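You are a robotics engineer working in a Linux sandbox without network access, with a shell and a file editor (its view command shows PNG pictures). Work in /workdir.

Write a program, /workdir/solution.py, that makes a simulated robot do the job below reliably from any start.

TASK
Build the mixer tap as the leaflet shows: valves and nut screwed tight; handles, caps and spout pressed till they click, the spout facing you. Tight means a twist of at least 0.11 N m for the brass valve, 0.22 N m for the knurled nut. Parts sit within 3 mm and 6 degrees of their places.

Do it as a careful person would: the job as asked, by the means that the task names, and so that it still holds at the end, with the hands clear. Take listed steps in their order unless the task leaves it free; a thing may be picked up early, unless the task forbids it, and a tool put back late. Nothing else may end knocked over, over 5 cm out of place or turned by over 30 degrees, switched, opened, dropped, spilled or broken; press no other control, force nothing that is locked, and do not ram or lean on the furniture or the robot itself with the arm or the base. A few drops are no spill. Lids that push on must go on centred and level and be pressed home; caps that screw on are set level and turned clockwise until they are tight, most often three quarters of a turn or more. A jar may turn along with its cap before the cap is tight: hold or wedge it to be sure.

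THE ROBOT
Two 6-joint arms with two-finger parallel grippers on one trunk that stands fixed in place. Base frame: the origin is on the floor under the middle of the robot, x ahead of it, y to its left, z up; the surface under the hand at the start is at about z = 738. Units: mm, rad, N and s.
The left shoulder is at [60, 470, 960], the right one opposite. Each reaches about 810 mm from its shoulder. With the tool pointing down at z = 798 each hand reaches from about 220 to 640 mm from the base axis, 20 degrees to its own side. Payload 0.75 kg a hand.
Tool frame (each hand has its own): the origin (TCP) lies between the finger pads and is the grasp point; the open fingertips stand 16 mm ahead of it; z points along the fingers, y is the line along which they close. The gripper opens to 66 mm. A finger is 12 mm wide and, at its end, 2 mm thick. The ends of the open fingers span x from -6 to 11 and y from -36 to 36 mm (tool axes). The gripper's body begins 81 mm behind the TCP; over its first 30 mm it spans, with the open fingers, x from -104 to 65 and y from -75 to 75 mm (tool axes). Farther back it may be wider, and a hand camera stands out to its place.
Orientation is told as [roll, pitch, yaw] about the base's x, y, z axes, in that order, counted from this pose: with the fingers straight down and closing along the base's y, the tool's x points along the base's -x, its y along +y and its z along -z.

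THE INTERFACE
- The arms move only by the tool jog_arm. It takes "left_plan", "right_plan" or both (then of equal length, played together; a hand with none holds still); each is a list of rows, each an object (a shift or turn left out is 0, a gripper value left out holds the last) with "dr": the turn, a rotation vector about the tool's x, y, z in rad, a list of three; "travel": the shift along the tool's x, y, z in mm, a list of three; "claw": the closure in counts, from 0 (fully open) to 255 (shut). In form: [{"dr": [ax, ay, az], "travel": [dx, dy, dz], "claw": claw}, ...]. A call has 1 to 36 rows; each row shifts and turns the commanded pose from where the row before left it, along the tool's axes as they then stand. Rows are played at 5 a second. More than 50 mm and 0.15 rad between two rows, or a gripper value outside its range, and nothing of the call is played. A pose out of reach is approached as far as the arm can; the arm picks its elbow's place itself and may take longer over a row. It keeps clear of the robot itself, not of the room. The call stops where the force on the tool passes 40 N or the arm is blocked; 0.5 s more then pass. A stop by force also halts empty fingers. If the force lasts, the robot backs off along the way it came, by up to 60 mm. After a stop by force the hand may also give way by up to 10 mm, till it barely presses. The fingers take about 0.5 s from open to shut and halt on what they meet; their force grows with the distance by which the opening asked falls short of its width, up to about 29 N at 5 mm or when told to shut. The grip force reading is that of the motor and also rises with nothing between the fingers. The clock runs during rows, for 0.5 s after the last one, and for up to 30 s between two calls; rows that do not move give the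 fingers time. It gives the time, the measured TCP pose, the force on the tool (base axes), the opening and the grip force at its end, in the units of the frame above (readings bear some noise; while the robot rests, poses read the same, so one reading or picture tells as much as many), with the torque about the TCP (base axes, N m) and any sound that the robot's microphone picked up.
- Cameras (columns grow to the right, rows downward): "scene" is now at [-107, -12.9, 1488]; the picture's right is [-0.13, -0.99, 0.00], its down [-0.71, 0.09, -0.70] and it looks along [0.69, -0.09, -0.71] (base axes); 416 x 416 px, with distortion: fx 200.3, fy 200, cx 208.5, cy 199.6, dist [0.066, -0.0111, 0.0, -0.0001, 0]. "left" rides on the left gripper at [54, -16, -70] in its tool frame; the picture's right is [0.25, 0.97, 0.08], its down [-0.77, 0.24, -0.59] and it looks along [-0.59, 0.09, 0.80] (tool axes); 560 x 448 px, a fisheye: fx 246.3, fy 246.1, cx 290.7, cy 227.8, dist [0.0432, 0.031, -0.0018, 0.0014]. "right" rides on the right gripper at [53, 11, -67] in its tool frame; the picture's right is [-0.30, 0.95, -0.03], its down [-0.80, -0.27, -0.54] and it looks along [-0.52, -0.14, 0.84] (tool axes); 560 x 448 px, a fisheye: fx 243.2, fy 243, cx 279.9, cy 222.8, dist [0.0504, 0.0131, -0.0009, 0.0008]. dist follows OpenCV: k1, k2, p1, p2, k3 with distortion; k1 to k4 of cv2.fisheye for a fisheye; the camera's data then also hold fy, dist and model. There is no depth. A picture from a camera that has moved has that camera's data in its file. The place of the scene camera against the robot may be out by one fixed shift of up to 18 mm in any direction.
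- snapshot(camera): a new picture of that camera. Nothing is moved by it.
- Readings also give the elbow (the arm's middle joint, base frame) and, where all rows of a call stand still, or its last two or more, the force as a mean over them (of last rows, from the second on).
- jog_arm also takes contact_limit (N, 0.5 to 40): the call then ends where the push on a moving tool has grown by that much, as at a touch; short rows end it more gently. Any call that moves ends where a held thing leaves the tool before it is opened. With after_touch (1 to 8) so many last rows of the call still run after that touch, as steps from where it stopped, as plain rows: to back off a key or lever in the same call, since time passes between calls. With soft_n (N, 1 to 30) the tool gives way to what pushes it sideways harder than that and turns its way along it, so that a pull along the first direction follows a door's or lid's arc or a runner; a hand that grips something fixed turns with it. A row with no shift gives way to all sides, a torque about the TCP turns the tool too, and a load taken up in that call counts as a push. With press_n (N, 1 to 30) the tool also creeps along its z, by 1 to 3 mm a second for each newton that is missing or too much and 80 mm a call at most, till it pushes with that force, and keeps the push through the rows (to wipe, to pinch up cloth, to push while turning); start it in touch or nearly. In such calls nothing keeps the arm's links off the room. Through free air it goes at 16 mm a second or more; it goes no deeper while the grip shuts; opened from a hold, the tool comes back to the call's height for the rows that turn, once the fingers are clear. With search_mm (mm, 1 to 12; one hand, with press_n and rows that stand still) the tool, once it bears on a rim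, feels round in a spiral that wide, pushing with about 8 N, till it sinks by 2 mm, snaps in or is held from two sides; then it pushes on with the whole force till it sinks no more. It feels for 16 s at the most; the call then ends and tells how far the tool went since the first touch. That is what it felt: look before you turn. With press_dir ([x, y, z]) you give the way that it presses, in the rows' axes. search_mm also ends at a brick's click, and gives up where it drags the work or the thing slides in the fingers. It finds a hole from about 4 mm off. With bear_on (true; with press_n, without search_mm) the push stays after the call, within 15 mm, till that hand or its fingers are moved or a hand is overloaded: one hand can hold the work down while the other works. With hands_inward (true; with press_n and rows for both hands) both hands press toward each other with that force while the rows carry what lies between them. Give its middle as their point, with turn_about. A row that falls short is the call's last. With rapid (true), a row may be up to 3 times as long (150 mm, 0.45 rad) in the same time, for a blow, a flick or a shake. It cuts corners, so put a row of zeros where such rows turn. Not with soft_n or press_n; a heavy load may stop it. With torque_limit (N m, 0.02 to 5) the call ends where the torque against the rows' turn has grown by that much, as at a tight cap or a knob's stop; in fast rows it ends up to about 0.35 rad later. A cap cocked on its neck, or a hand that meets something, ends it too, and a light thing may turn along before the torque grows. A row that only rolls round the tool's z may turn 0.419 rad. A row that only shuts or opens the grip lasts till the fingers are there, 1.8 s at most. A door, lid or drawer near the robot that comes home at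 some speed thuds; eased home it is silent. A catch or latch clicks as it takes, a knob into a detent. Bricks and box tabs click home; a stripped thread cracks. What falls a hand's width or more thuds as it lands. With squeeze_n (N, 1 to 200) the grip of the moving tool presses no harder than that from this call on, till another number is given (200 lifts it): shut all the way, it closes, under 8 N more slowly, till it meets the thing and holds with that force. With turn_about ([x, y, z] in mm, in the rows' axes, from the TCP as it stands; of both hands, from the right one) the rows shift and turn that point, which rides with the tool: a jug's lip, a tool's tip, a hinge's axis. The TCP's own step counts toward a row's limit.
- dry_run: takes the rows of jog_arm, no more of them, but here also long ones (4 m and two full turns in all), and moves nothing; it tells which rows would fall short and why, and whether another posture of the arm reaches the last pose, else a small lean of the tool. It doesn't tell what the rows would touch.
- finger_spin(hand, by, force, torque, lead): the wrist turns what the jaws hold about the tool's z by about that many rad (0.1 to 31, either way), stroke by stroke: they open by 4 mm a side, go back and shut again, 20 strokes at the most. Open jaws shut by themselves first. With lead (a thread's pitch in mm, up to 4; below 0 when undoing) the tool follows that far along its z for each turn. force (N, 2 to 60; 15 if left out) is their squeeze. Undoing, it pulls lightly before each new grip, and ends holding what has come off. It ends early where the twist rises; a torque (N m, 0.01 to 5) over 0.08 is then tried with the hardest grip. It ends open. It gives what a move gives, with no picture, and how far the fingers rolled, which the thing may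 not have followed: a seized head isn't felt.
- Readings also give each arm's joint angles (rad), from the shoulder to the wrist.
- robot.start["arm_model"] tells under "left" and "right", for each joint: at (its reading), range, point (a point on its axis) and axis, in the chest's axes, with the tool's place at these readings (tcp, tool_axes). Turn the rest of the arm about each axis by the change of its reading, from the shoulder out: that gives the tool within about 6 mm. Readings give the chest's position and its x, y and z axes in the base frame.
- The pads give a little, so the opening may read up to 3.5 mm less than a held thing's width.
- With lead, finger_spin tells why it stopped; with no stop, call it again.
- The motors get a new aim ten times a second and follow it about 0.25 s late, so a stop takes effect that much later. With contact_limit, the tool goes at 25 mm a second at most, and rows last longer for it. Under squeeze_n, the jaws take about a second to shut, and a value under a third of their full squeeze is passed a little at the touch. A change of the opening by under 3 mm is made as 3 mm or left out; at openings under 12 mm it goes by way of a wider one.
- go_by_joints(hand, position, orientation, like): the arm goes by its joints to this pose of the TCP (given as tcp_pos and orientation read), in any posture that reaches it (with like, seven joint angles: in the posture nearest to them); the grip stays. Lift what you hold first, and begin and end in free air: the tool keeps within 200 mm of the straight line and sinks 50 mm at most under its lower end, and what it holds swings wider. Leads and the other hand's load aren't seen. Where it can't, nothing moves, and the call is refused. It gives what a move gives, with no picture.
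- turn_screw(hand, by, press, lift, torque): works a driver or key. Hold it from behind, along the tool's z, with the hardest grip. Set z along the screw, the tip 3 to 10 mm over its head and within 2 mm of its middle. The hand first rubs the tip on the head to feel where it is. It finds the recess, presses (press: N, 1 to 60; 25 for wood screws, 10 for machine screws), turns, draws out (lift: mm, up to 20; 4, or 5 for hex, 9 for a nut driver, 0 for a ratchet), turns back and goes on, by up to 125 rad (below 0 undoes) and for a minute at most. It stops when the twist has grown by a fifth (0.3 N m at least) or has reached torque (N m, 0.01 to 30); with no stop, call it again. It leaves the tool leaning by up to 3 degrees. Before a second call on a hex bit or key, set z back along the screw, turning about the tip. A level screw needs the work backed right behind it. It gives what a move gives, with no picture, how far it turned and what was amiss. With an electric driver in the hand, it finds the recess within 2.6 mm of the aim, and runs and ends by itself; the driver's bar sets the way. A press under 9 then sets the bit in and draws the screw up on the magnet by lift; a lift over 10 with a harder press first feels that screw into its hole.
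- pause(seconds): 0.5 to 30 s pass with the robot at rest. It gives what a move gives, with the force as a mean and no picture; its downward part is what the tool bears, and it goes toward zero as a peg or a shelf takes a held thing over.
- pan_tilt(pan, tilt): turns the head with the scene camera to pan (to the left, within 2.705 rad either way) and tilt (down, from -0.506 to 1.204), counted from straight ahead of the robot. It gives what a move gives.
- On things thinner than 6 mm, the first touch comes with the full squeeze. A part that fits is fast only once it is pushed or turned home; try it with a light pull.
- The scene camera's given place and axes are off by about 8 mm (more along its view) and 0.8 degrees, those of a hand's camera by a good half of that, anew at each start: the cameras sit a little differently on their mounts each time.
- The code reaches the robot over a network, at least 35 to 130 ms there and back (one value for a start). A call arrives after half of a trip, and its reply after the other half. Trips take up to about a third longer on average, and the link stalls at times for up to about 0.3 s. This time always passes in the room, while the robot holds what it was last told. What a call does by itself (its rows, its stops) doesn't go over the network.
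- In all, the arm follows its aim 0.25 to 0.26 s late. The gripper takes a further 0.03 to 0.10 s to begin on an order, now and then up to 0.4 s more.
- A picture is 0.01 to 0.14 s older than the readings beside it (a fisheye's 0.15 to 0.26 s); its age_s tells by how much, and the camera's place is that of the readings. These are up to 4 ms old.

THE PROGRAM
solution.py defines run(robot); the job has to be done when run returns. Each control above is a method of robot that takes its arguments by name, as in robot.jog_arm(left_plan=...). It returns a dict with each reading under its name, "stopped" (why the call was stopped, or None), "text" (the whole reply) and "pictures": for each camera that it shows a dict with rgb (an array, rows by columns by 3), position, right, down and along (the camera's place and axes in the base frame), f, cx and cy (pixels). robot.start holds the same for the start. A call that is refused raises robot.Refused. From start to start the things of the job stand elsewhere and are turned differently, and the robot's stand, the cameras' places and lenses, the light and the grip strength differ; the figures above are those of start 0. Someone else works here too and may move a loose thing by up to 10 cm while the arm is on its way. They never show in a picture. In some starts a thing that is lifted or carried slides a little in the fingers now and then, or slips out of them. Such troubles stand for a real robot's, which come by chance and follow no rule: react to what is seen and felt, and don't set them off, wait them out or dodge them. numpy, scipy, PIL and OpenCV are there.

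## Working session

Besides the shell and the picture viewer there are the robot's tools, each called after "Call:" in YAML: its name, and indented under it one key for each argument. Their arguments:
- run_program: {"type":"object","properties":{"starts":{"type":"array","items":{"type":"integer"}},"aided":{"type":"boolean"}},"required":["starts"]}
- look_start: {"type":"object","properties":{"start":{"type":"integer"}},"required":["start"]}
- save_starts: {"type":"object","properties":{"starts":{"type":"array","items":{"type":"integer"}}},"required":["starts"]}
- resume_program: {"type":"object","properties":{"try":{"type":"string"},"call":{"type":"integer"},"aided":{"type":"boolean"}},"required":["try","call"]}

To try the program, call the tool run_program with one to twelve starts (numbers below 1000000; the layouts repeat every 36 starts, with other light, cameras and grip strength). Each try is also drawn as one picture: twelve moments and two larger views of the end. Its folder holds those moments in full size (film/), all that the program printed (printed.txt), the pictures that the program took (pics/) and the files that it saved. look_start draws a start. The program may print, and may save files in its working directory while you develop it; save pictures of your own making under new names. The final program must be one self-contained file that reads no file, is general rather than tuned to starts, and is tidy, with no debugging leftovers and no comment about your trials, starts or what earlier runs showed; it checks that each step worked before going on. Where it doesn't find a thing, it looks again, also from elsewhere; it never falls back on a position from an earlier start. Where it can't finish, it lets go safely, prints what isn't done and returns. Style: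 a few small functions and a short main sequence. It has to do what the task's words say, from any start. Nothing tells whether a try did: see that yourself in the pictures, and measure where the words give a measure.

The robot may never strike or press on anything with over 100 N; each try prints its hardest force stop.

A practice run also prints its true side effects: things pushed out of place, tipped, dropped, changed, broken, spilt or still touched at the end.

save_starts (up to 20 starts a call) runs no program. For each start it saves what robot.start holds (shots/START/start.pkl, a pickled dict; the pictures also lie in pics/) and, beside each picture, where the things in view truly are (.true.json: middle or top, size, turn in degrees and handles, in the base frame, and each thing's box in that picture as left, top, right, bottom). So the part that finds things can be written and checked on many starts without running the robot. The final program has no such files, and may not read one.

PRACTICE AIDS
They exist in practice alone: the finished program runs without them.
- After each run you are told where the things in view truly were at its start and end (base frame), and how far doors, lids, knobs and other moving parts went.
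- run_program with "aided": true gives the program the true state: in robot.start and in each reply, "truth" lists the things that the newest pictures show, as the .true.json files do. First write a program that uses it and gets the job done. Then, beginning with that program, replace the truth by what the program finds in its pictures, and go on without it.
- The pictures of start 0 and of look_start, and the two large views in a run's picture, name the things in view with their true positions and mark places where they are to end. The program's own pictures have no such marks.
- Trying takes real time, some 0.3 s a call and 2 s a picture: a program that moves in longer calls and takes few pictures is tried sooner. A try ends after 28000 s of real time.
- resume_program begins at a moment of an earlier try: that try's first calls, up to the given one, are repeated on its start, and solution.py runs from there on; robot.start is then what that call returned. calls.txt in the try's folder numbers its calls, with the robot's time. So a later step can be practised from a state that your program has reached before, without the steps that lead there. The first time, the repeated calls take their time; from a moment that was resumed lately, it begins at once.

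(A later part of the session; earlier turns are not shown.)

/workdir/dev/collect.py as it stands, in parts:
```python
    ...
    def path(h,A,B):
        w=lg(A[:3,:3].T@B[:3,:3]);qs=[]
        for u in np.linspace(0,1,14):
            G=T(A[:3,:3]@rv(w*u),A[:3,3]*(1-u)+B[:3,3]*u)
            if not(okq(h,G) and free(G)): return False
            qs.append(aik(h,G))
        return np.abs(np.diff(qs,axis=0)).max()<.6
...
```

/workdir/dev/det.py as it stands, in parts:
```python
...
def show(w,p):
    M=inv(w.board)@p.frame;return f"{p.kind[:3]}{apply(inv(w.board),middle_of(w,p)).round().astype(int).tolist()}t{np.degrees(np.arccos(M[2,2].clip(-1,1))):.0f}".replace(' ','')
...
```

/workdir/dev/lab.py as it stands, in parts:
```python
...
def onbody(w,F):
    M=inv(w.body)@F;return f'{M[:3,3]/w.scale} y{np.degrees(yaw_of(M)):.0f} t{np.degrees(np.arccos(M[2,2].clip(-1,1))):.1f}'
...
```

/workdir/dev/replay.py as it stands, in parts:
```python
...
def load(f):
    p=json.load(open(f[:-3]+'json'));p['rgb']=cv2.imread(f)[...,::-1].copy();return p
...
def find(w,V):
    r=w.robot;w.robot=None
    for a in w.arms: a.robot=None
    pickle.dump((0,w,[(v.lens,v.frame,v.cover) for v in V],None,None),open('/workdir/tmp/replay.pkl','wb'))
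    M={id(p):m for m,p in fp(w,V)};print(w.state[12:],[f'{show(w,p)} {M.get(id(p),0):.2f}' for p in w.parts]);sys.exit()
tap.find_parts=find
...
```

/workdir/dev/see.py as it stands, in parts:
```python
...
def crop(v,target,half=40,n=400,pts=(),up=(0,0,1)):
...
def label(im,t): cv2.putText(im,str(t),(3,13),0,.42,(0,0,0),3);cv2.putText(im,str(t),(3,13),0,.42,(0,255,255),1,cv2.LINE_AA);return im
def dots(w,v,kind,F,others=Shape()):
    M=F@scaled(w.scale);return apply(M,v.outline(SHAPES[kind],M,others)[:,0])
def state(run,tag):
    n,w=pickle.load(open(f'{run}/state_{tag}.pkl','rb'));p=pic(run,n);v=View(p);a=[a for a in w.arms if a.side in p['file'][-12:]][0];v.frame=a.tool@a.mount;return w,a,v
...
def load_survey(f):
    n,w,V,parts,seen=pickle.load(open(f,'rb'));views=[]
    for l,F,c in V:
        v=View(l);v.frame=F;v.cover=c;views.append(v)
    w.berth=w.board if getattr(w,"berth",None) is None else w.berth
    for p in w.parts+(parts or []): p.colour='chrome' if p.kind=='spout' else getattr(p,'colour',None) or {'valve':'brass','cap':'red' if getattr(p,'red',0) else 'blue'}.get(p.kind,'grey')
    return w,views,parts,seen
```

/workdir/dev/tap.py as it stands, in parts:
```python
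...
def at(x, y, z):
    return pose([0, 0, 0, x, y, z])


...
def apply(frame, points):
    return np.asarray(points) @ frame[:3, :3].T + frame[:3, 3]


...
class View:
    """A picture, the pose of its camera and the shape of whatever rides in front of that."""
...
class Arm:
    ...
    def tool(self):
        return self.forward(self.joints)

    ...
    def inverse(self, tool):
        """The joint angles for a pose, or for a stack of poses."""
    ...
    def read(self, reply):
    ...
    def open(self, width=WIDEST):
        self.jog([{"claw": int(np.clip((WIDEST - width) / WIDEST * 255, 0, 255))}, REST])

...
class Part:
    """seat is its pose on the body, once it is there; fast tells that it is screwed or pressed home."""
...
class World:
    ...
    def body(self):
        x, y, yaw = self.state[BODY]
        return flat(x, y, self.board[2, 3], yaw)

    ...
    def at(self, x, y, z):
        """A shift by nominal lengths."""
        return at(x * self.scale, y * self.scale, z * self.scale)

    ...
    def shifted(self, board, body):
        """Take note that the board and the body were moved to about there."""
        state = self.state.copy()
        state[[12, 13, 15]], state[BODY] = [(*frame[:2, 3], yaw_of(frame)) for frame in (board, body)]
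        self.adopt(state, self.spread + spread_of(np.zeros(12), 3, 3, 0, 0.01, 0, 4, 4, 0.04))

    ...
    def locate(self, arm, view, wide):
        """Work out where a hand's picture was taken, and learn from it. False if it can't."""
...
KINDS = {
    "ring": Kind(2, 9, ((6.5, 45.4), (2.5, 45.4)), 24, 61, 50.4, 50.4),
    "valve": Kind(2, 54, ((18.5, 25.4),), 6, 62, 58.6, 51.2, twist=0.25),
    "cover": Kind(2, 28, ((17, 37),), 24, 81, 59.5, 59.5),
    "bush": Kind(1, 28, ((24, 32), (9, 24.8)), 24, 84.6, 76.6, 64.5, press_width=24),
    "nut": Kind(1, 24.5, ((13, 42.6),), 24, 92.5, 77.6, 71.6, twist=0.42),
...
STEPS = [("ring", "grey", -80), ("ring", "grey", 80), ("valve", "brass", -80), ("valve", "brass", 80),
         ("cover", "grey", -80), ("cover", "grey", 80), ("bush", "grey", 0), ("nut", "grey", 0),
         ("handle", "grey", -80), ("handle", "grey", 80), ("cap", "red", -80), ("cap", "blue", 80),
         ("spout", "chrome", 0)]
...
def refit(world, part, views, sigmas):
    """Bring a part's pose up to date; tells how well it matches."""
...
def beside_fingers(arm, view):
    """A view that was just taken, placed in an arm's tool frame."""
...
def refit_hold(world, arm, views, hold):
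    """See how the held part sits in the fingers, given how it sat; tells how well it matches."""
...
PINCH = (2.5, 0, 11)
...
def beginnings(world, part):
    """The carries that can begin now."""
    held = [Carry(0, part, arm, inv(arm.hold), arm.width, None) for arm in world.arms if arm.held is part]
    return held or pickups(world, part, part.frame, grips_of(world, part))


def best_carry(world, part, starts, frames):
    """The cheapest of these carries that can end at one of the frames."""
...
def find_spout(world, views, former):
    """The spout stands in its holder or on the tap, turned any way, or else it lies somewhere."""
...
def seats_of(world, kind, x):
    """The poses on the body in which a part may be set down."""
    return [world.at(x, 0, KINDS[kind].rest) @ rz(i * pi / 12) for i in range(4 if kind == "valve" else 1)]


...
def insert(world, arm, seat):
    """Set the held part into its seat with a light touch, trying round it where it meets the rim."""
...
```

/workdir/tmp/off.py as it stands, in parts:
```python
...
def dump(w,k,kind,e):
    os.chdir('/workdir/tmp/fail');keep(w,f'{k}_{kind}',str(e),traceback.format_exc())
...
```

View /workdir/tmp/m1.png

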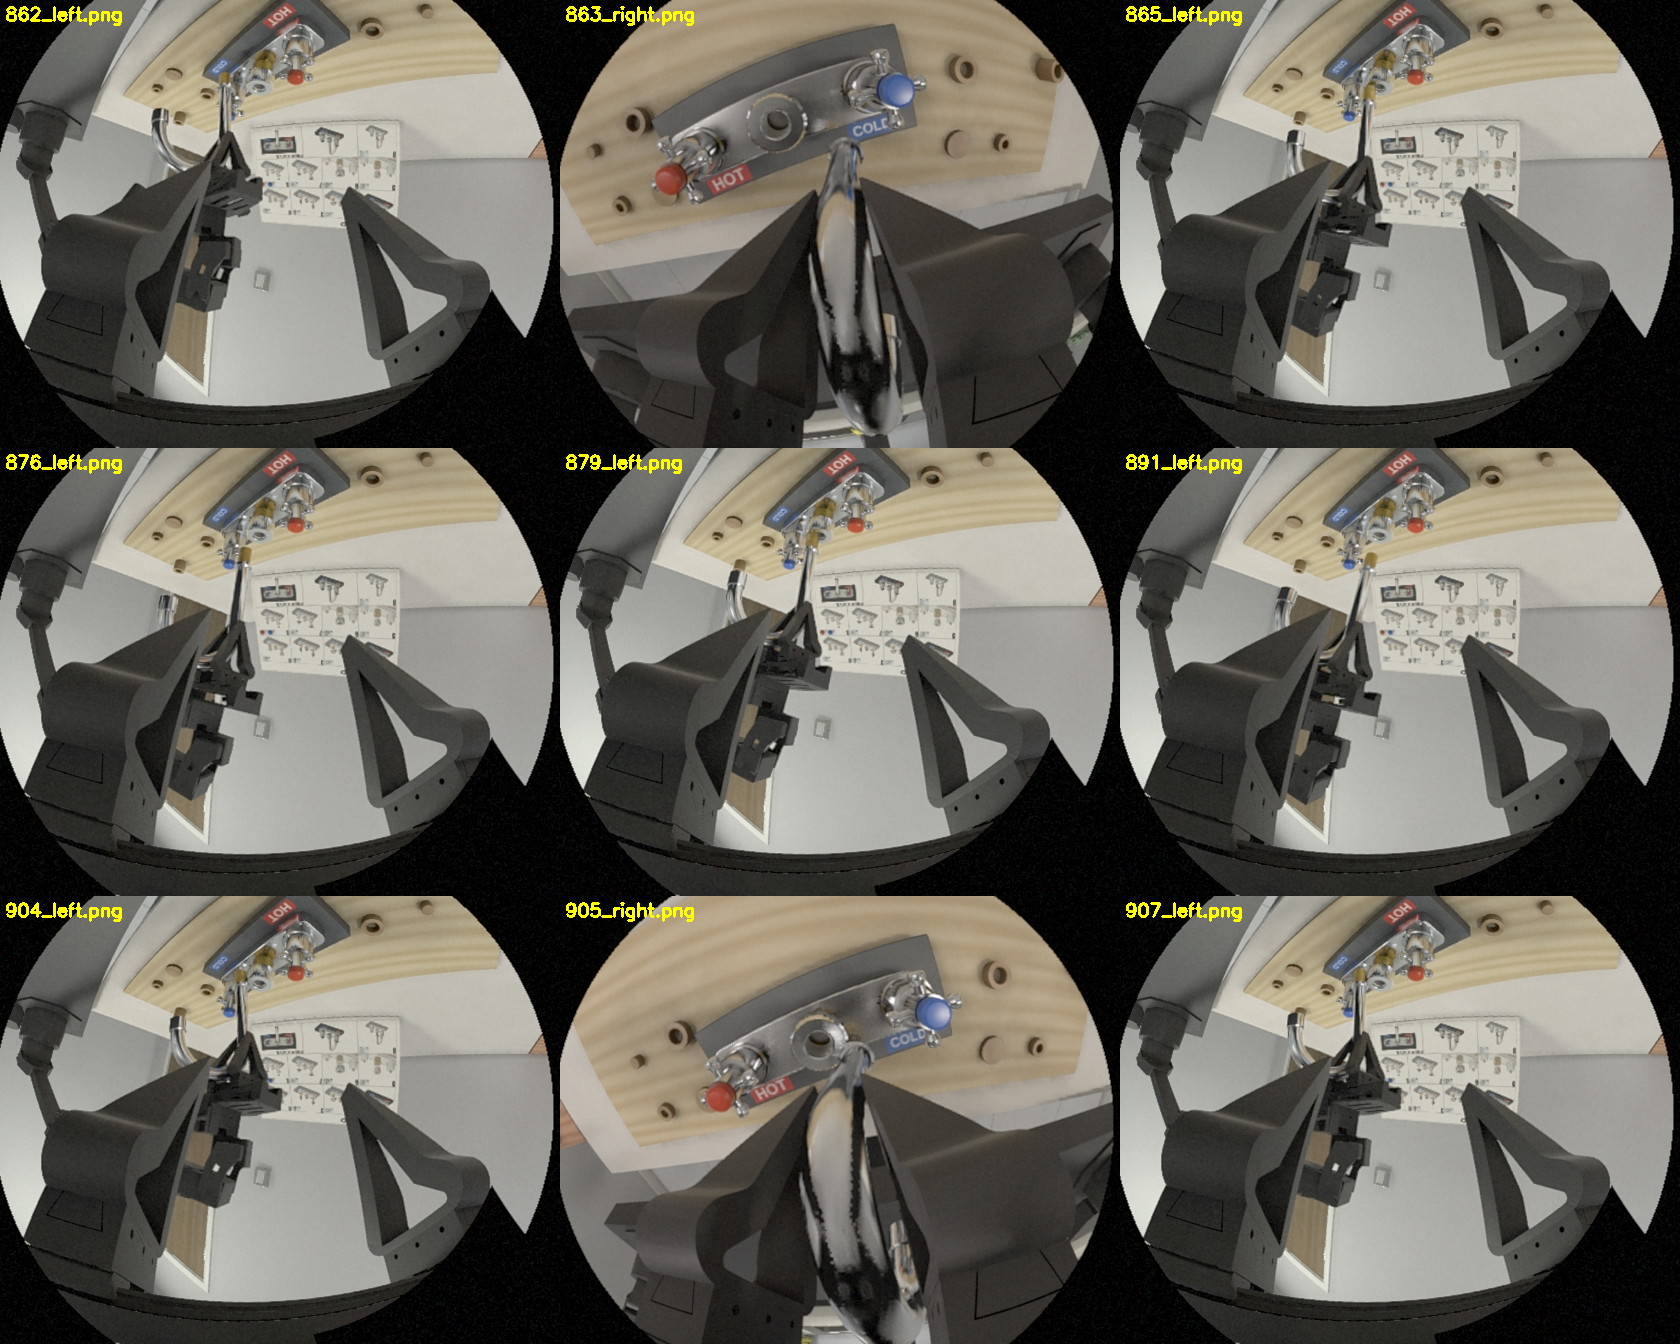

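View /workdir/tmp/m2.png

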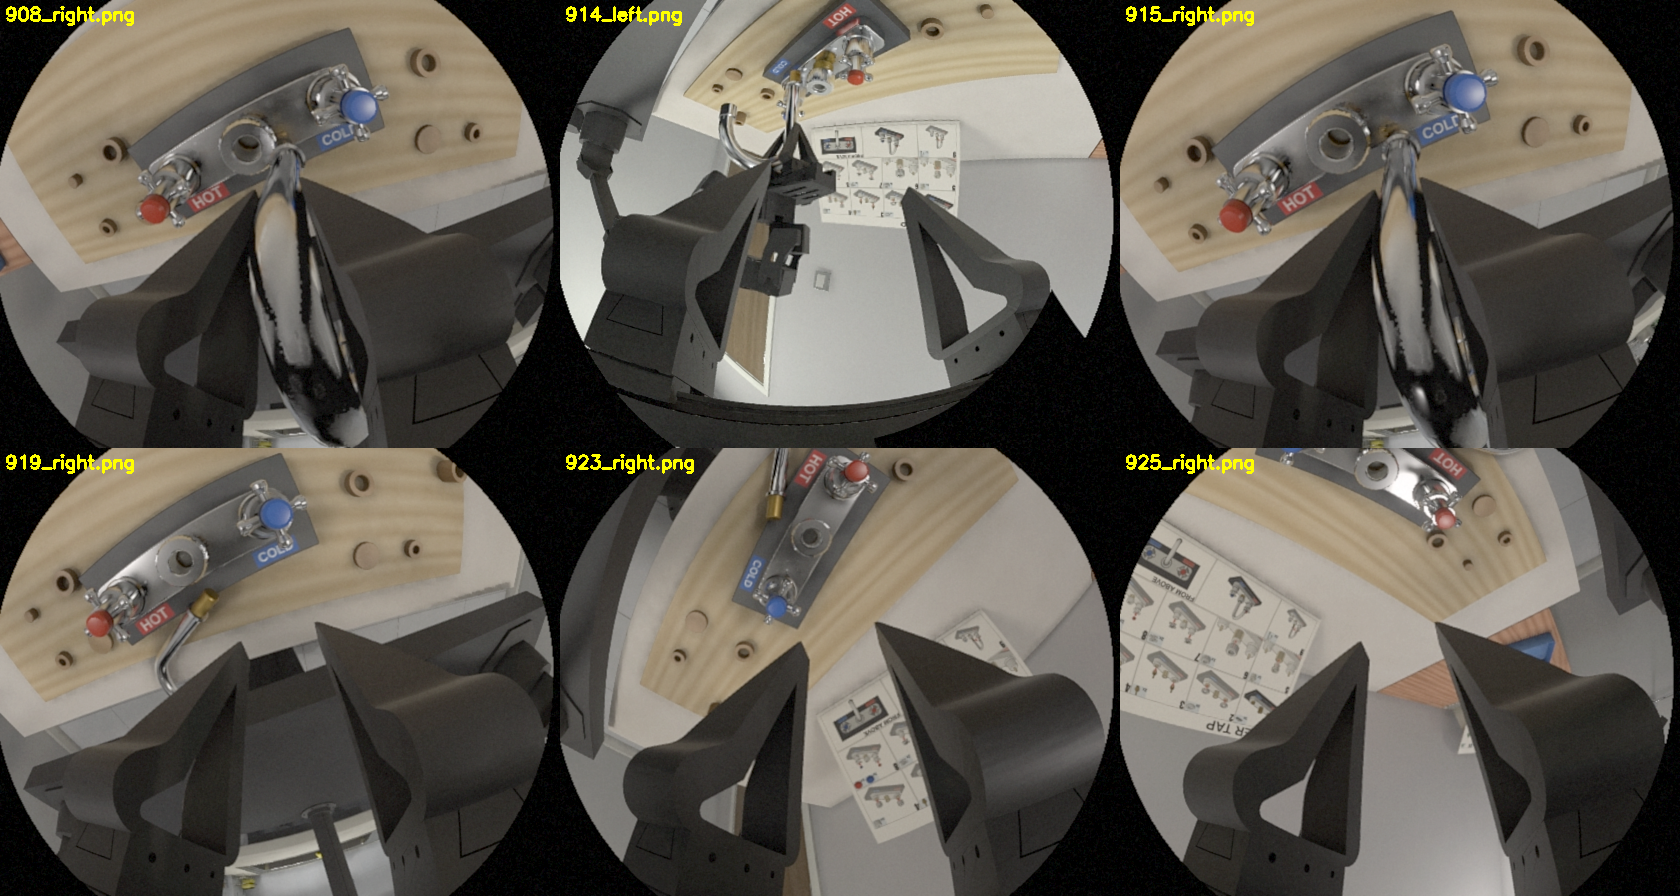

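```bash
cd /workdir && cat dev/det.py && cat dev/lab.py && cat dev/stub_aided.py && cat dev/ed.py && ls tmp | head -80 && ls shots | tr '\n' ' '
```

```text
from see import *
import time,sys,tap,resource;acc=accept
def show(w,p):
    M=inv(w.board)@p.frame;return f"{p.kind[:3]}{apply(inv(w.board),middle_of(w,p)).round().astype(int).tolist()}t{np.degrees(np.arccos(M[2,2].clip(-1,1))):.0f}".replace(' ','')
tilt=lambda p:np.degrees(np.arccos(p.frame[2,2].clip(-1,1)))
if __name__=='__main__':
    for f in sys.argv[1:]:
        w,V,parts,seen=load_survey(f);t=time.time()
        for v in V: v.tints=tint_map(w,v)
        F=[];tap.accept=lambda w,f,l:(F.extend(f),acc(w,f,l))[1];find_parts(w,V);M={id(p):m for m,p in F};bad=[];mar=[]
        for p in parts:
            h=min(w.parts,key=lambda h:norm(middle_of(w,h)-middle_of(w,p)));d=norm(middle_of(w,h)-middle_of(w,p))
            if id(h) not in M and d<20: continue
            if (h.kind,h.colour)!=(p.kind,p.colour) or d>7 or abs(tilt(h)-tilt(p))>8: bad.append(f'{show(w,p)}->{show(w,h)}')
            riv=max([(m,f'{q.kind[:3]}t{tilt(q):.0f}') for m,q in F if (norm(middle_of(w,q)-middle_of(w,h))<20 and (q.kind!=h.kind or q.frame[:3,2]@h.frame[:3,2]<.8)) or (q.kind==h.kind and min(norm(middle_of(w,q)-middle_of(w,o)) for o in w.parts)>20)]+[(0,'')])
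            mar.append((M.get(id(h),0)-riv[0],f'{h.kind[:3]}{M.get(id(h),0):.2f}>{riv[1]}'))
        print(f[10:-4],round(time.time()-t),'s',resource.getrusage(0).ru_maxrss//1024,'MB min',' '.join(f'{m:.2f}{k[:3]}' for m,k in sorted((M[id(p)],p.kind) for p in w.parts if id(p) in M)[:2]),'| margins',' '.join(f'{m:.2f}:{s}' for m,s in sorted(mar)[:3]),'BAD' if bad else '',*bad)
import sys,pickle,os,time,traceback
import tap
from tap import *
np.set_printoptions(precision=1,suppress=True,linewidth=190)
NAME={'trim ring':'ring','nylon bush':'bush','knurled nut':'nut','valve cover':'cover','red cap':'cap','blue cap':'cap','cross handle':'handle','brass valve':'valve','curved spout':'spout'}
OUT=None;W=[None]
def P(*a):
    global OUT
    if OUT is None: OUT=open('out.txt','w')
    print(f'[{Rob.n}]',*[round(float(x),2) if isinstance(x,(float,np.floating)) else x for x in a],file=OUT,flush=True)
class Rob:
    n=0;truth=[];last=None;t=0
    def __init__(s,robot,n=0): s.r=robot;s.start=robot.start;s.Refused=robot.Refused;Rob.n=n;Rob.truth=robot.start.get('truth',[]);s.seen=list(Rob.truth)
    def __getattr__(s,name):
        def call(**kw):
            r=getattr(s.r,name)(**kw);Rob.n+=1;Rob.last=r;Rob.t=r.get('t',Rob.t)
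            if 'truth' in r: Rob.truth=r['truth'];s.seen+=r['truth']
            extra=[l for l in r['text'].split('\n') if not l.startswith(('t:','left_','right_','chest','head','left joints','right joints','stops so far','truth'))] if name!='snapshot' else []
            if extra: P('   >>',name,' / '.join(extra).split('; the commanded')[0][:230])
            return r
        return call
def keep(w,tag,*more):
    r=w.robot;w.robot=None
    for a in w.arms: a.robot=None
    pickle.dump((Rob.n,w,*more),open(f'state_{tag}.pkl','wb'));w.robot=r
    for a in w.arms: a.robot=r
def restore(robot,path):
    n,w=pickle.load(open(path,'rb'))[:2];w.robot=Rob(robot,n);W[0]=w
    w.ear=Ear()
    for a in w.arms: a.robot=w.robot;a.ear=w.ear
    return w
def true_parts(w):
    seen=w.robot.seen;b=[t for t in seen if t['name']=='tap parts board'][-1];off=w.board[:3,3]-[*b['centre'][:2],b['foot_top_z'][0]+12*w.scale];out=[]
    for t in seen[::-1]:
        k=NAME.get(t['name'])
        if not k: continue
        if k=='spout': F=w.board@w.at(345,20.5,2)@rz(np.radians(t['yaw']-b['yaw']))@rx(.05)
        else: F=at(*(t['centre']+off))@rz(np.radians(t['yaw']))@rx(np.radians(t['tilt']))@w.at(0,0,-KINDS[k].height/2)
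        same=[p for p in out if p.kind==k]
        if len(same)<KINDS[k].count and all(norm((p.frame-F)[:3,3])>25 for p in same): out.append(Part(k,t['name'].split()[0] if k in('cap','valve') else 'chrome' if k=='spout' else 'grey',F))
    return out
def rel(name,near=None):
    """truth of a thing in the body's frame"""
    b=[t for t in Rob.truth if t['name']=='tap body']
    if not b: return ''
    b=b[0];B=inv(at(*b['centre'][:2],b['foot_top_z'][0])@rz(np.radians(b['yaw'])));s=b['size'][0]/260
    L=[(apply(B,[*t['centre'][:2],t['foot_top_z'][0]])/s,t['yaw']-b['yaw'],t['tilt']) for t in Rob.truth if NAME.get(t['name'])==name]
    if near is not None: L=sorted(L,key=lambda l:norm(l[0][:2]-near[:2]))[:1]
    return 'T'+' '.join(f'{l[0]} y{l[1]:.0f} t{l[2]}' for l in L)
def show(M): return np.r_[M[:3,3],np.degrees(turn_of(M))]
def onbody(w,F):
    M=inv(w.body)@F;return f'{M[:3,3]/w.scale} y{np.degrees(yaw_of(M)):.0f} t{np.degrees(np.arccos(M[2,2].clip(-1,1))):.1f}'
def where(w,p,F=None):
    F=p.frame if F is None else F;return f'{p.kind} {onbody(w,F)} '+rel(p.kind,(inv(w.body)@F)[:3,3])
def inhand(a): return where(W[0],a.held,a.tool@a.hold) if a.held else ''
def hook(name,before=None,after=None,owner=tap):
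    f=getattr(owner,name)
    def g(*a,**k):
        if before: before(*a,**k)
        t=time.process_time();r=f(*a,**k);g.cpu=time.process_time()-t
        if after: after(r,*a,**k)
        return r
    setattr(owner,name,g)
def tb(): return [(t['centre'][:2],t['yaw'],t['tilt']) for t in Rob.truth if t['name'] in('tap body','tap parts board')]
def lean(M): return int(round(np.degrees(np.arccos(np.clip(-M[2,2],-1,1)))))
def instrument():
    tap.print=lambda *a:P('!!',*a)
    hook('__init__',after=lambda r,w,robot:W.__setitem__(0,w),owner=World)
    hook('locate',after=lambda r,w,a,v,wide:r or P('   locate failed'),owner=World)
    hook('winding',after=lambda r,*a:P('   winding',len(r)),owner=Route)
    hook('fit_mount',after=lambda r,*a:P('calibrate',r[1]))
    hook('mount',before=lambda w,k,c,x:(P('==',k,x,'t',Rob.t),keep(w,Rob.n)))
    hook('face_front',before=lambda w:(P('== body t',Rob.t),keep(w,Rob.n)))
    est=lambda w:(w.state[17:19],np.degrees(wrap(w.state[19])),w.state[12:14],np.degrees(wrap(w.state[15])),tb())
    hook('plan_turn',before=lambda w,a:keep(w,Rob.n),after=lambda r,w,a:P('turn',np.degrees(a),'from',(inv(w.board)@w.body)[:2,3],'to',(inv(w.board)@r[0][-1])[:2,3],r[0][-1][:2,3],[p.kind for p in r[1]]))
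    hook('slide_board',before=lambda w,g:P('slide by',(g-w.board)[:2,3],'to',g[:2,3]),after=lambda r,w,g:P('slid',*est(w)))
    hook('carry_body',after=lambda r,w,*a:P('carried',*est(w)))
    hook('follow',after=lambda r,a,path,push=None:push and push<0 and P('   pull',push,a.force,a.twist,a.width,(a.tool-a.forward(path[-1]))[:2,3],a.tool[2,3]),owner=Arm)
    hook('relax',before=lambda a:norm(a.force)>18 and P('   relax from',a.force,a.twist,a.width),owner=Arm)
    hook('pick',before=lambda w,c:P('pick',c.arm.side,'cost',c.cost,'leans',lean(c.part.frame@c.grip),lean(c.frame@c.grip),where(w,c.part)),after=lambda r,w,c:P('   got',c.arm.width-c.width,show(c.grip@c.arm.hold)))
    hook('best_relay',after=lambda r,w,*a:P('relay to',onbody(w,r.frame),'cpu',tap.best_relay.cpu))
    hook('refit',after=lambda r,w,p,v,s:len(v)<=3 and (P('   refit',r,where(w,p)),keep(w,Rob.n)))
    hook('refit_hold',after=lambda r,w,a,v,h:(P('   hold',r,a.hold[:3,3],inhand(a)),keep(w,Rob.n)))
    hook('lower',after=lambda r,a,g,s,e:P('   lower',r,'of',s,a.force,inhand(a)))
    hook('push_home',after=lambda r,a,m:P('   push',a.ear.clicked,a.force,inhand(a)))
    hook('shut',after=lambda r,a:P('   shut',a.width,Rob.last[a.side+'_gripper_force'],a.force),owner=Arm)
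    hook('inspect',after=lambda r,w,a,p:P('   level',r-KINDS[p.kind].level,p.fast))
    hook('roll',after=lambda r,a,ang,*x,**k:ang>0 and P('   roll',ang,a.angles[5],'tw',a.twist,a.width,a.force),owner=Arm)
    def saveviews(r,w,*a):
        P('survey',len(r),w.state[12:]);keep(w,f'survey{Rob.n}',[(v.lens,v.frame,v.cover) for v in r],true_parts(w) if Rob.truth else None,w.robot.seen[-600:])
    hook('survey',after=saveviews)
    def found(r,w,V):
        M=MERIT;T=true_parts(w) if Rob.truth else [];tl=lambda p:np.degrees(np.arccos(p.frame[2,2].clip(-1,1)))
        def one(p):
            t=min([t for t in T if t.kind==p.kind] or [p],key=lambda t:norm(middle_of(w,t)-middle_of(w,p)));d=norm(middle_of(w,t)-middle_of(w,p))
            return f'{p.kind[:3]}{M.get(id(p),0)*100:.0f}'+(f't{tl(p):.0f}' if tl(p)>5 else '')+('S' if p.seat is not None else '')+(f'(BAD d{d:.0f} t{tl(t):.0f})' if d>8 or abs(tl(t)-tl(p))>9 else '')
        P('found',len(w.parts),*[one(p) for p in w.parts if id(p) in M or (p.kind=='spout' and p.seat is None)],'cpu',round(tap.find_parts.cpu));keep(w,Rob.n)
    MERIT={};hook('accept',before=lambda w,f,l:MERIT.update({id(p):m for m,p in f}))
    hook('find_parts',after=found)
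def go(robot,state=None,first=0):
    instrument()
    try:
        if state is None: return tap.run(Rob(robot))
        w=restore(robot,'/workdir/runs/'+state)
        if first<0: tap.persist(w,tap.face_front)
        for s in STEPS[max(first,0):]: tap.persist(w,tap.mount,*s)
        tap.persist(w,tap.put_back)
        for a in w.arms: w.travel(a,a.home)
    except Exception: P('!! CRASH',traceback.format_exc())
    finally: P('END t',Rob.t,'cpu',time.process_time())
import sys;sys.path.insert(0,'/workdir/dev')
import lab
def run(robot): lab.go(robot)
def sub(f,a,b,n=1):
    p=f if '/' in f else __import__('glob').glob(f'/workdir/src/{f}*.py')[0];s=open(p).read()
    assert s.count(a)==n,(f,a[:70],s.count(a));open(p,'w').write(s.replace(a,b))
def func(f,name,new):
    """replace a whole function / method"""
    import re
    p=__import__('glob').glob(f'/workdir/src/{f}*.py')[0];s=open(p).read()
    m=re.search(r'^( *)def '+name+r'\(.*?\n(?=\n*(?:^ {0,%d}\S|\Z))'%(len(new)-len(new.lstrip(' '))),s,re.S|re.M);assert m,name
    open(p,'w').write(s[:m.start()]+new.rstrip('\n')+'\n'+s[m.end():])
a.png
a.py
a.txt
b.txt
ba0.pkl
ba10.pkl
ba16.pkl
ba28.pkl
ba3.pkl
ba5.pkl
cov.py
det.txt
e.py
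fail
fc.py
fing.py
fingers.pkl
h.py
h1.py
h2.py
h_body_walk.py
hold.py
k1.py
k2.py
k3.py
kin.pkl
lay0.png
lay1.png
layouts.py
list.py
low.py
m.png
m1.png
m2.png
m_handle.png
m_spout.png
m_valve.png
mc.py
mc.txt
mc0.txt
mc1.txt
mont.py
mounts.pkl
off.py
off.txt
prof
q.py
r.py
r0.png
r1.png
r1.py
r2.py
replay.pkl
s17.pkl
shapefit.py
st
sv
sv_old
t1.py
t2.py
t3.py
t4.py
v.py
w1.py
w2.py
w3.py
walk.py
yaw.py
0 1 10 108 11 12 13 14 15 16 17 18 19 2 20 21 22 23 24 25 26 27 28 29 3 30 31 32 33 34 35 4 5 6 7 8 9 
```

Call:
save_starts:
  starts: [164,169]

```text
shots/164: start.pkl, pics/000_scene.true.json, pics/000_right.true.json, pics/000_left.true.json
shots/169: start.pkl, pics/000_scene.true.json, pics/000_right.true.json, pics/000_left.true.json
```

```bash
cd /workdir && cat dev/see.py && cat tmp/hold.py | head -40; export OMP_NUM_THREADS=1 OPENBLAS_NUM_THREADS=1; sed -i 's/return {.pictures.:{camera:p}}/return {"pictures":{camera:p},"text":""}/; s/M={id(p):m for m,p in fp(w,V)}/fp(w,V);M={}/' dev/replay.py; cd dev && time python replay.py /workdir/runs/046_start169 && cp ../tmp/replay.pkl ../tmp/replay169.pkl
```

```text
import json,glob,pickle
from tap import *;from plot import grid,panel
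np.set_printoptions(precision=2,suppress=True,linewidth=190)
def pic(run,call):
    """picture taken at (or last before) this call"""
    calls=[l.split() for l in open(f'{run}/calls.txt') if l[0].isdigit()];later=sum(int(c[0])>call and c[-1]=='snapshot' for c in calls)
    F=sorted(glob.glob(f'{run}/pics/*.png'),key=lambda f:int(f.split('/')[-1].split('_')[0]));f=F[-1-later]
    p=json.load(open(f[:-3]+'json'));p['rgb']=cv2.imread(f)[...,::-1].copy();p['file']=f;return p
def crop(v,target,half=40,n=400,pts=(),up=(0,0,1)):
    d=np.array(target)-v.eye;L=norm(d);z=d/L;x=np.cross(z,up);x/=norm(x);y=np.cross(z,x)
    g=(np.arange(n)+.5)/n*2*half-half;Q=np.array(target)+g[None,:,None]*x+g[:,None,None]*y
    im=sample(v.lens['rgb'],v.project(apply(inv(v.frame),Q)),cv2.INTER_CUBIC)[...,::-1]
    im=np.clip(im*(225/np.percentile(v.lens['rgb'],97)),0,255).astype('u1').copy()
    for k,Pt in enumerate(pts):
        u=np.reshape(Pt,(-1,3))-v.eye;u=u/(u@z)[:,None]*L
        for a in (np.c_[u@x,u@y]+half)/(2*half)*n-.5:
            if np.abs(a).max()<3000: cv2.circle(im,tuple(np.round(a*4).astype(int)),4,[(0,255,0),(0,0,255),(255,0,255),(255,255,0)][k%4],-1,cv2.LINE_AA,2)
    return im
def label(im,t): cv2.putText(im,str(t),(3,13),0,.42,(0,0,0),3);cv2.putText(im,str(t),(3,13),0,.42,(0,255,255),1,cv2.LINE_AA);return im
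def dots(w,v,kind,F,others=Shape()):
    M=F@scaled(w.scale);return apply(M,v.outline(SHAPES[kind],M,others)[:,0])
def state(run,tag):
    n,w=pickle.load(open(f'{run}/state_{tag}.pkl','rb'));p=pic(run,n);v=View(p);a=[a for a in w.arms if a.side in p['file'][-12:]][0];v.frame=a.tool@a.mount;return w,a,v
def top(w,title='',k=.5):
    im=np.full((300,560,3),255,'u1');c=w.board[:2,3];Q=lambda p:(int(280-(p[1]-c[1])*k),int(160-(p[0]-c[0])*k))
    poly=lambda F,pts,col:cv2.polylines(im,[np.array([Q(p) for p in apply(F@scaled(w.scale),[(*a,0) for a in pts])])],True,col,1)
    for a in w.arms:
        for r in (555,600): cv2.circle(im,Q(a.shoulder),int(r*k),(220,220,255),1)
    poly(w.board,oblong(0,0,390,150),(100,160,200));poly(w.body,oblong(0,0,130,55),(0,0,0));poly(w.body,oblong(-80,-42,25,9),(0,0,255));poly(w.board,oblong(0,187,350,2),(180,180,180))
    for _,m,r in w.shape('board',w.board).solids[1:]: cv2.circle(im,Q(m),int(r*k),(100,160,200),1)
    for p in w.standing():
        if p.seat is None:
            for e in w.shape(p.kind,p.frame).edges[::3,0]: im[np.clip(Q(e)[1],0,299),np.clip(Q(e)[0],0,559)]=(0,120,0)
            cv2.putText(im,p.kind[:2],Q(p.frame[:3,3]+[25,15,0]),0,.35,(200,0,0),1)
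    for a in w.arms:
        for e in apply(a.tool,w.load_points(a)): cv2.circle(im,Q(e),0,(200,0,200),1)
    cv2.rectangle(im,(0,0),(559,299),(0,0,0));cv2.putText(im,title,(3,13),0,.42,(0,0,0),1);return im
def load_survey(f):
    n,w,V,parts,seen=pickle.load(open(f,'rb'));views=[]
    for l,F,c in V:
        v=View(l);v.frame=F;v.cover=c;views.append(v)
    w.berth=w.board if getattr(w,"berth",None) is None else w.berth
    for p in w.parts+(parts or []): p.colour='chrome' if p.kind=='spout' else getattr(p,'colour',None) or {'valve':'brass','cap':'red' if getattr(p,'red',0) else 'blue'}.get(p.kind,'grey')
    return w,views,parts,seen
import sys;sys.path.insert(0,'/workdir/dev')
from det import *
rg=np.random.default_rng(0);ims=[];E={}
for f in sorted(glob.glob('/workdir/runs/039_*/state_sp*.pkl')):
    n,w,V,T=pickle.load(open(f,'rb'));a=[a for a in w.arms if a.held][0]
    b=[t for t in T if t['name']=='tap body'][0];t=[t for t in T if t['name']=='curved spout'][0]
    B=inv(at(*b['centre'][:2],b['foot_top_z'][0])@rz(np.radians(b['yaw'])));true=np.r_[apply(B,[*t['centre'][:2],t['foot_top_z'][0]]),t['yaw']-b['yaw'],t['tilt']]
    vs=[]
    for l,F,c,ok in V:
        v=View(l);v.frame=inv(a.tool)@F;v.cover=join(FINGER_SOLID.moved(fr@at(dx,0,.5)) for fr in finger_frames(a.width) for dx in(-1,1));vs.append(v)
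    def match(views,frame,*rounds):
        for s in rounds:
            fit,placed=fit_part(w,'spout',frame,PINCH,views,s);fit=fit.search(3000,3,1.5,(4,2));frame=placed(fit.x)
        return fit.support,frame
    fine, wide = (0.012, 0.015, 0.02, 1, 0.5, 1), (0.02, 0.1, 0.1, 4, 0.5, 4)
    for k in range(2):
        h=at(*PINCH)@pose(rg.normal(size=6)*(0.005,.06,.05,3,.3,4)*k)@inv(at(*PINCH))@a.hold
        h0=a.hold;t0=time.time();R={'both':(refit_hold(w,a,vs,h),a.hold)};a.hold=h0;t0=time.time()-t0
        for name,(s,H) in R.items():
            M=inv(w.body)@a.tool@H;e=np.r_[apply(M@scaled(w.scale),(0,-47,93.5))[:2],M[2,3],np.degrees(yaw_of(M)),np.degrees(np.arccos(M[2,2]))]-true
            E.setdefault((name,k),[]).append(np.r_[e,s])
    print(f[23:26],*[' '.join(f'{x:4.1f}' for x in E['both',k][-1][:5])+f' {E["both",k][-1][5]*100:.0f} |' for k in(0,1)],round(t0,1))
[426.64 -24.12 742.93  -1.62   0.99 393.96   0.22   4.85] ['spo[343,16,95]t3 0.00', 'rin[-185,-88,12]t0 0.00', 'han[-257,41,12]t0 0.00', 'rin[188,-94,12]t0 0.00', 'han[255,130,12]t0 0.00', 'cov[157,60,14]t0 0.00', 'bus[-425,25,2]t0 0.00', 'nut[-64,79,12]t0 0.00', 'cov[-360,88,14]t0 0.00', 'val[-182,-137,11]t90 0.00', 'val[161,139,11]t90 0.00', 'cap[-268,-94,15]t0 0.00', 'cap[268,-95,15]t0 0.00']Traceback (most recent call last):
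  File "/workdir/dev/tap.py", line 1957, in tried
    job(world, *details)
    ~~~^^^^^^^^^^^^^^^^^
  File "/workdir/dev/tap.py", line 1495, in look_round
    find_parts(world, views)
    ~~~~~~~~~~^^^^^^^^^^^^^^
  File "/workdir/dev/replay.py", line 23, in find
    fp(w,V);M={};print(w.state[12:],[f'{show(w,p)} {M.get(id(p),0):.2f}' for p in w.parts]);sys.exit()
                                                                                            ~~~~~~~~^^
SystemExit

During handling of the above exception, another exception occurred:

Traceback (most recent call last):
  File "/workdir/dev/replay.py", line 25, in <module>
    prepare(w)
    ~~~~~~~^^^
  File "/workdir/dev/tap.py", line 1981, in prepare
    if tried(world, look_round, attempt) and len(world.parts) == len(STEPS):
       ~~~~~^^^^^^^^^^^^^^^^^^^^^^^^^^^^
  File "/workdir/dev/tap.py", line 1958, in tried
    except (Failed, ValueError, world.robot.Refused) as trouble:
                                ^^^^^^^^^^^^^^^^^^^
AttributeError: 'NoneType' object has no attribute 'Refused'

real	0m52.725s
user	0m53.158s
sys	0m0.857s
```

```bash
cd /workdir && cp tmp/replay.pkl tmp/replay169.pkl && cat > tmp/sp169.py <<'E'
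import sys;sys.path.insert(0,'/workdir/dev')
from det import *
import lab,os
run='/workdir/runs/046_start169'
if not os.path.exists('/workdir/tmp/w169.pkl'):
    w,V,_,_=load_survey('/workdir/tmp/replay169.pkl')
    w.parts=[];find_spout(w,V,[])
    for k,c,x in STEPS[:-1]:
        s=w.at(x,0,KINDS[k].level);w.parts.append(Part(k,c,w.body@s,s,True))
    pickle.dump(w,open('/workdir/tmp/w169.pkl','wb'))
w=pickle.load(open('/workdir/tmp/w169.pkl','rb'));sp=w.parts[0]
def look(n,width):
    f=glob.glob(f'{run}/pics/{n}_*.png')[0];p=json.load(open(f[:-3]+'json'));p['rgb']=cv2.imread(f)[...,::-1].copy()
    a=w.arms['right' in f];a.angles=a.inverse(View(p).frame@inv(a.nominal));a.width=width;v=View(p)
    v.located=w.locate(a,v,False) or w.locate(a,v,True);assert v.located;return v
seats=[w.body@s for s in seats_of(w,'spout',0)]
c=best_carry(w,sp,beginnings(w,sp),seats);a=c.arm;print(a.side,c.cost,lab.show(inv(c.grip)),'\n',inv(c.grip))
for n in (848,853): print(refit(w,sp,[look(n,66)],(0.02,0.02,0.1,5,5,.5)))
a.held,a.hold=sp,inv(c.grip);ims=[];ALL=[]
rel=lambda H:lab.show(inv(at(*PINCH))@H@c.grip@at(*PINCH))
for group in ([(862,863),(865,866)],[(876,877),(879,880)],[(891,892),(894,895)],[(904,905)],[(907,908)],[(914,915)]):
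    hold,views=a.hold,[]
    for l,r in group:
        seen=[look(l,66),look(r,17)];views+=[beside_fingers(a,v) for v in seen];ALL.append((l,a.tool,[(v.lens,v.frame,v.cover) for v in seen]))
        t=time.time();s=refit_hold(w,a,views,hold);print(l,round(s,2),rel(a.hold),lab.onbody(w,a.tool@a.hold),round(time.time()-t,1))
        if l in (862,865,879,904):
            ims+=[label(crop(v,apply(a.tool@a.hold,(0,-20,70)),120 if v is seen[0] else 90,420,[dots(w,v,'spout',a.tool@a.hold)]),l) for v in seen]
pickle.dump((w,c.grip,ALL),open('/workdir/tmp/all169.pkl','wb'))
cv2.imwrite('/workdir/tmp/a.png',np.vstack([np.hstack(ims[::2]),np.hstack(ims[1::2])]))
E
export OMP_NUM_THREADS=1 OPENBLAS_NUM_THREADS=1; python tmp/sp169.py
```

```text
right 3.9725702740162956 [-18.2   0.  128.3 122.  122.   10.7] 
 [[  0.    1.    0.2 -18.2]
 [  1.   -0.   -0.    0. ]
 [  0.    0.2  -1.  128.3]
 [  0.    0.    0.    1. ]]
0.3523439410372253Traceback (most recent call last):
  File "/workdir/tmp/sp169.py", line 18, in <module>
    for n in (848,853): print(refit(w,sp,[look(n,66)],(0.02,0.02,0.1,5,5,.5)))
                                          ~~~~^^^^^^
  File "/workdir/tmp/sp169.py", line 15, in look
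    v.located=w.locate(a,v,False) or w.locate(a,v,True);assert v.located;return v
                                                               ^^^^^^^^^
AssertionError
```

View /workdir/tmp/a.png

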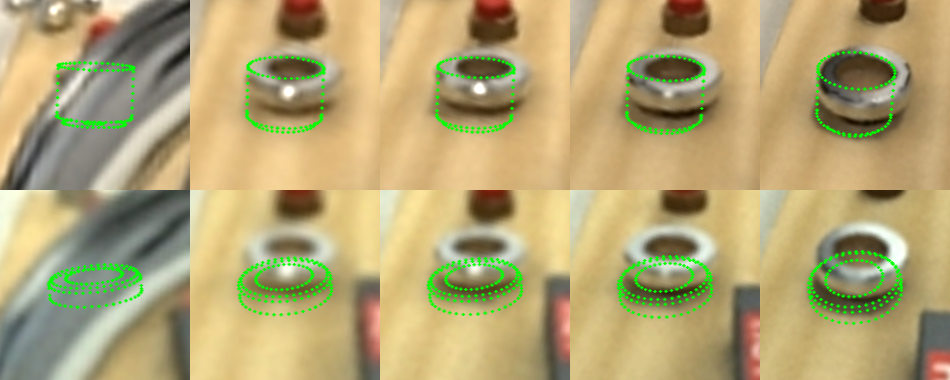

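```bash
cd /workdir && python - <<'E'
s=open('tmp/sp169.py').read()
s=s.replace("seats=[w.body@s","w.shifted(w.board,w.body);w.shifted(w.board,w.body);w.shifted(w.board,w.body)\nfor n in (934,937,939,941,943,962,964,966,968,970,972): look(n,66)\nprint(w.state[12:])\nseats=[w.body@s")
s=s.replace("w.locate(a,v,False) or w.locate(a,v,True);assert v.located","w.locate(a,v,n>930) or w.locate(a,v,True);v.located or print('unlocated',n)")
open('tmp/sp169.py','w').write(s)
E
export OMP_NUM_THREADS=1 OPENBLAS_NUM_THREADS=1; python tmp/sp169.py
```

```text
[413.6   0.2 742.6  -1.6   1.  383.   20.   -1.4]
right 5.503953872824299 [-18.2   0.  128.4 122.  122.   10.7] 
 [[  0.    1.    0.2 -18.2]
 [  1.   -0.   -0.    0. ]
 [  0.    0.2  -1.  128.4]
 [  0.    0.    0.    1. ]]
0.5692057229626238
0.5755921459743444
862 0.61 [-0.6  0.1 -0.6  0.2  0.4 -0.2] [ 44.6 -41.2  67.6] y-0 t12.0 0.8
865 0.46 [-0.7  0.1 -0.9  0.1  0.4 -0.4] [ 4.6 -5.  99.4] y-0 t0.8 1.1
876 0.56 [-0.4  0.1 -1.2  0.9 -1.3 -1.9] [ 10.4 -12.6 122.7] y1 t2.4 0.6
879 0.55 [-0.3  0.  -1.1  0.9 -1.4 -1.9] [ 6.  -6.9 95.7] y-0 t1.3 1.0
891 0.54 [-0.1  0.1 -1.7  1.9  5.5 -4.5] [ 11.    1.  126.5] y3 t5.8 0.5
894 0.53 [-0.4  0.1 -2.1  1.9  5.8 -4.9] [ 17.9 -11.9  98.8] y1 t0.9 1.0
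904 0.55 [ -0.8  -0.3  -2.8  -1.6  -4.4 -10.3] [ 25.  -24.4  70.1] y5 t12.2 3.1
907 0.55 [ -0.8   0.   -2.2   1.6  -2.7 -10. ] [ 24.9 -26.4  68.1] y1 t10.2 0.5
914 0.6 [ -0.2   0.3 -12.8   2.5   5.5  -8.9] [ 37.7 -27.4  58.6] y1 t7.7 0.5
```

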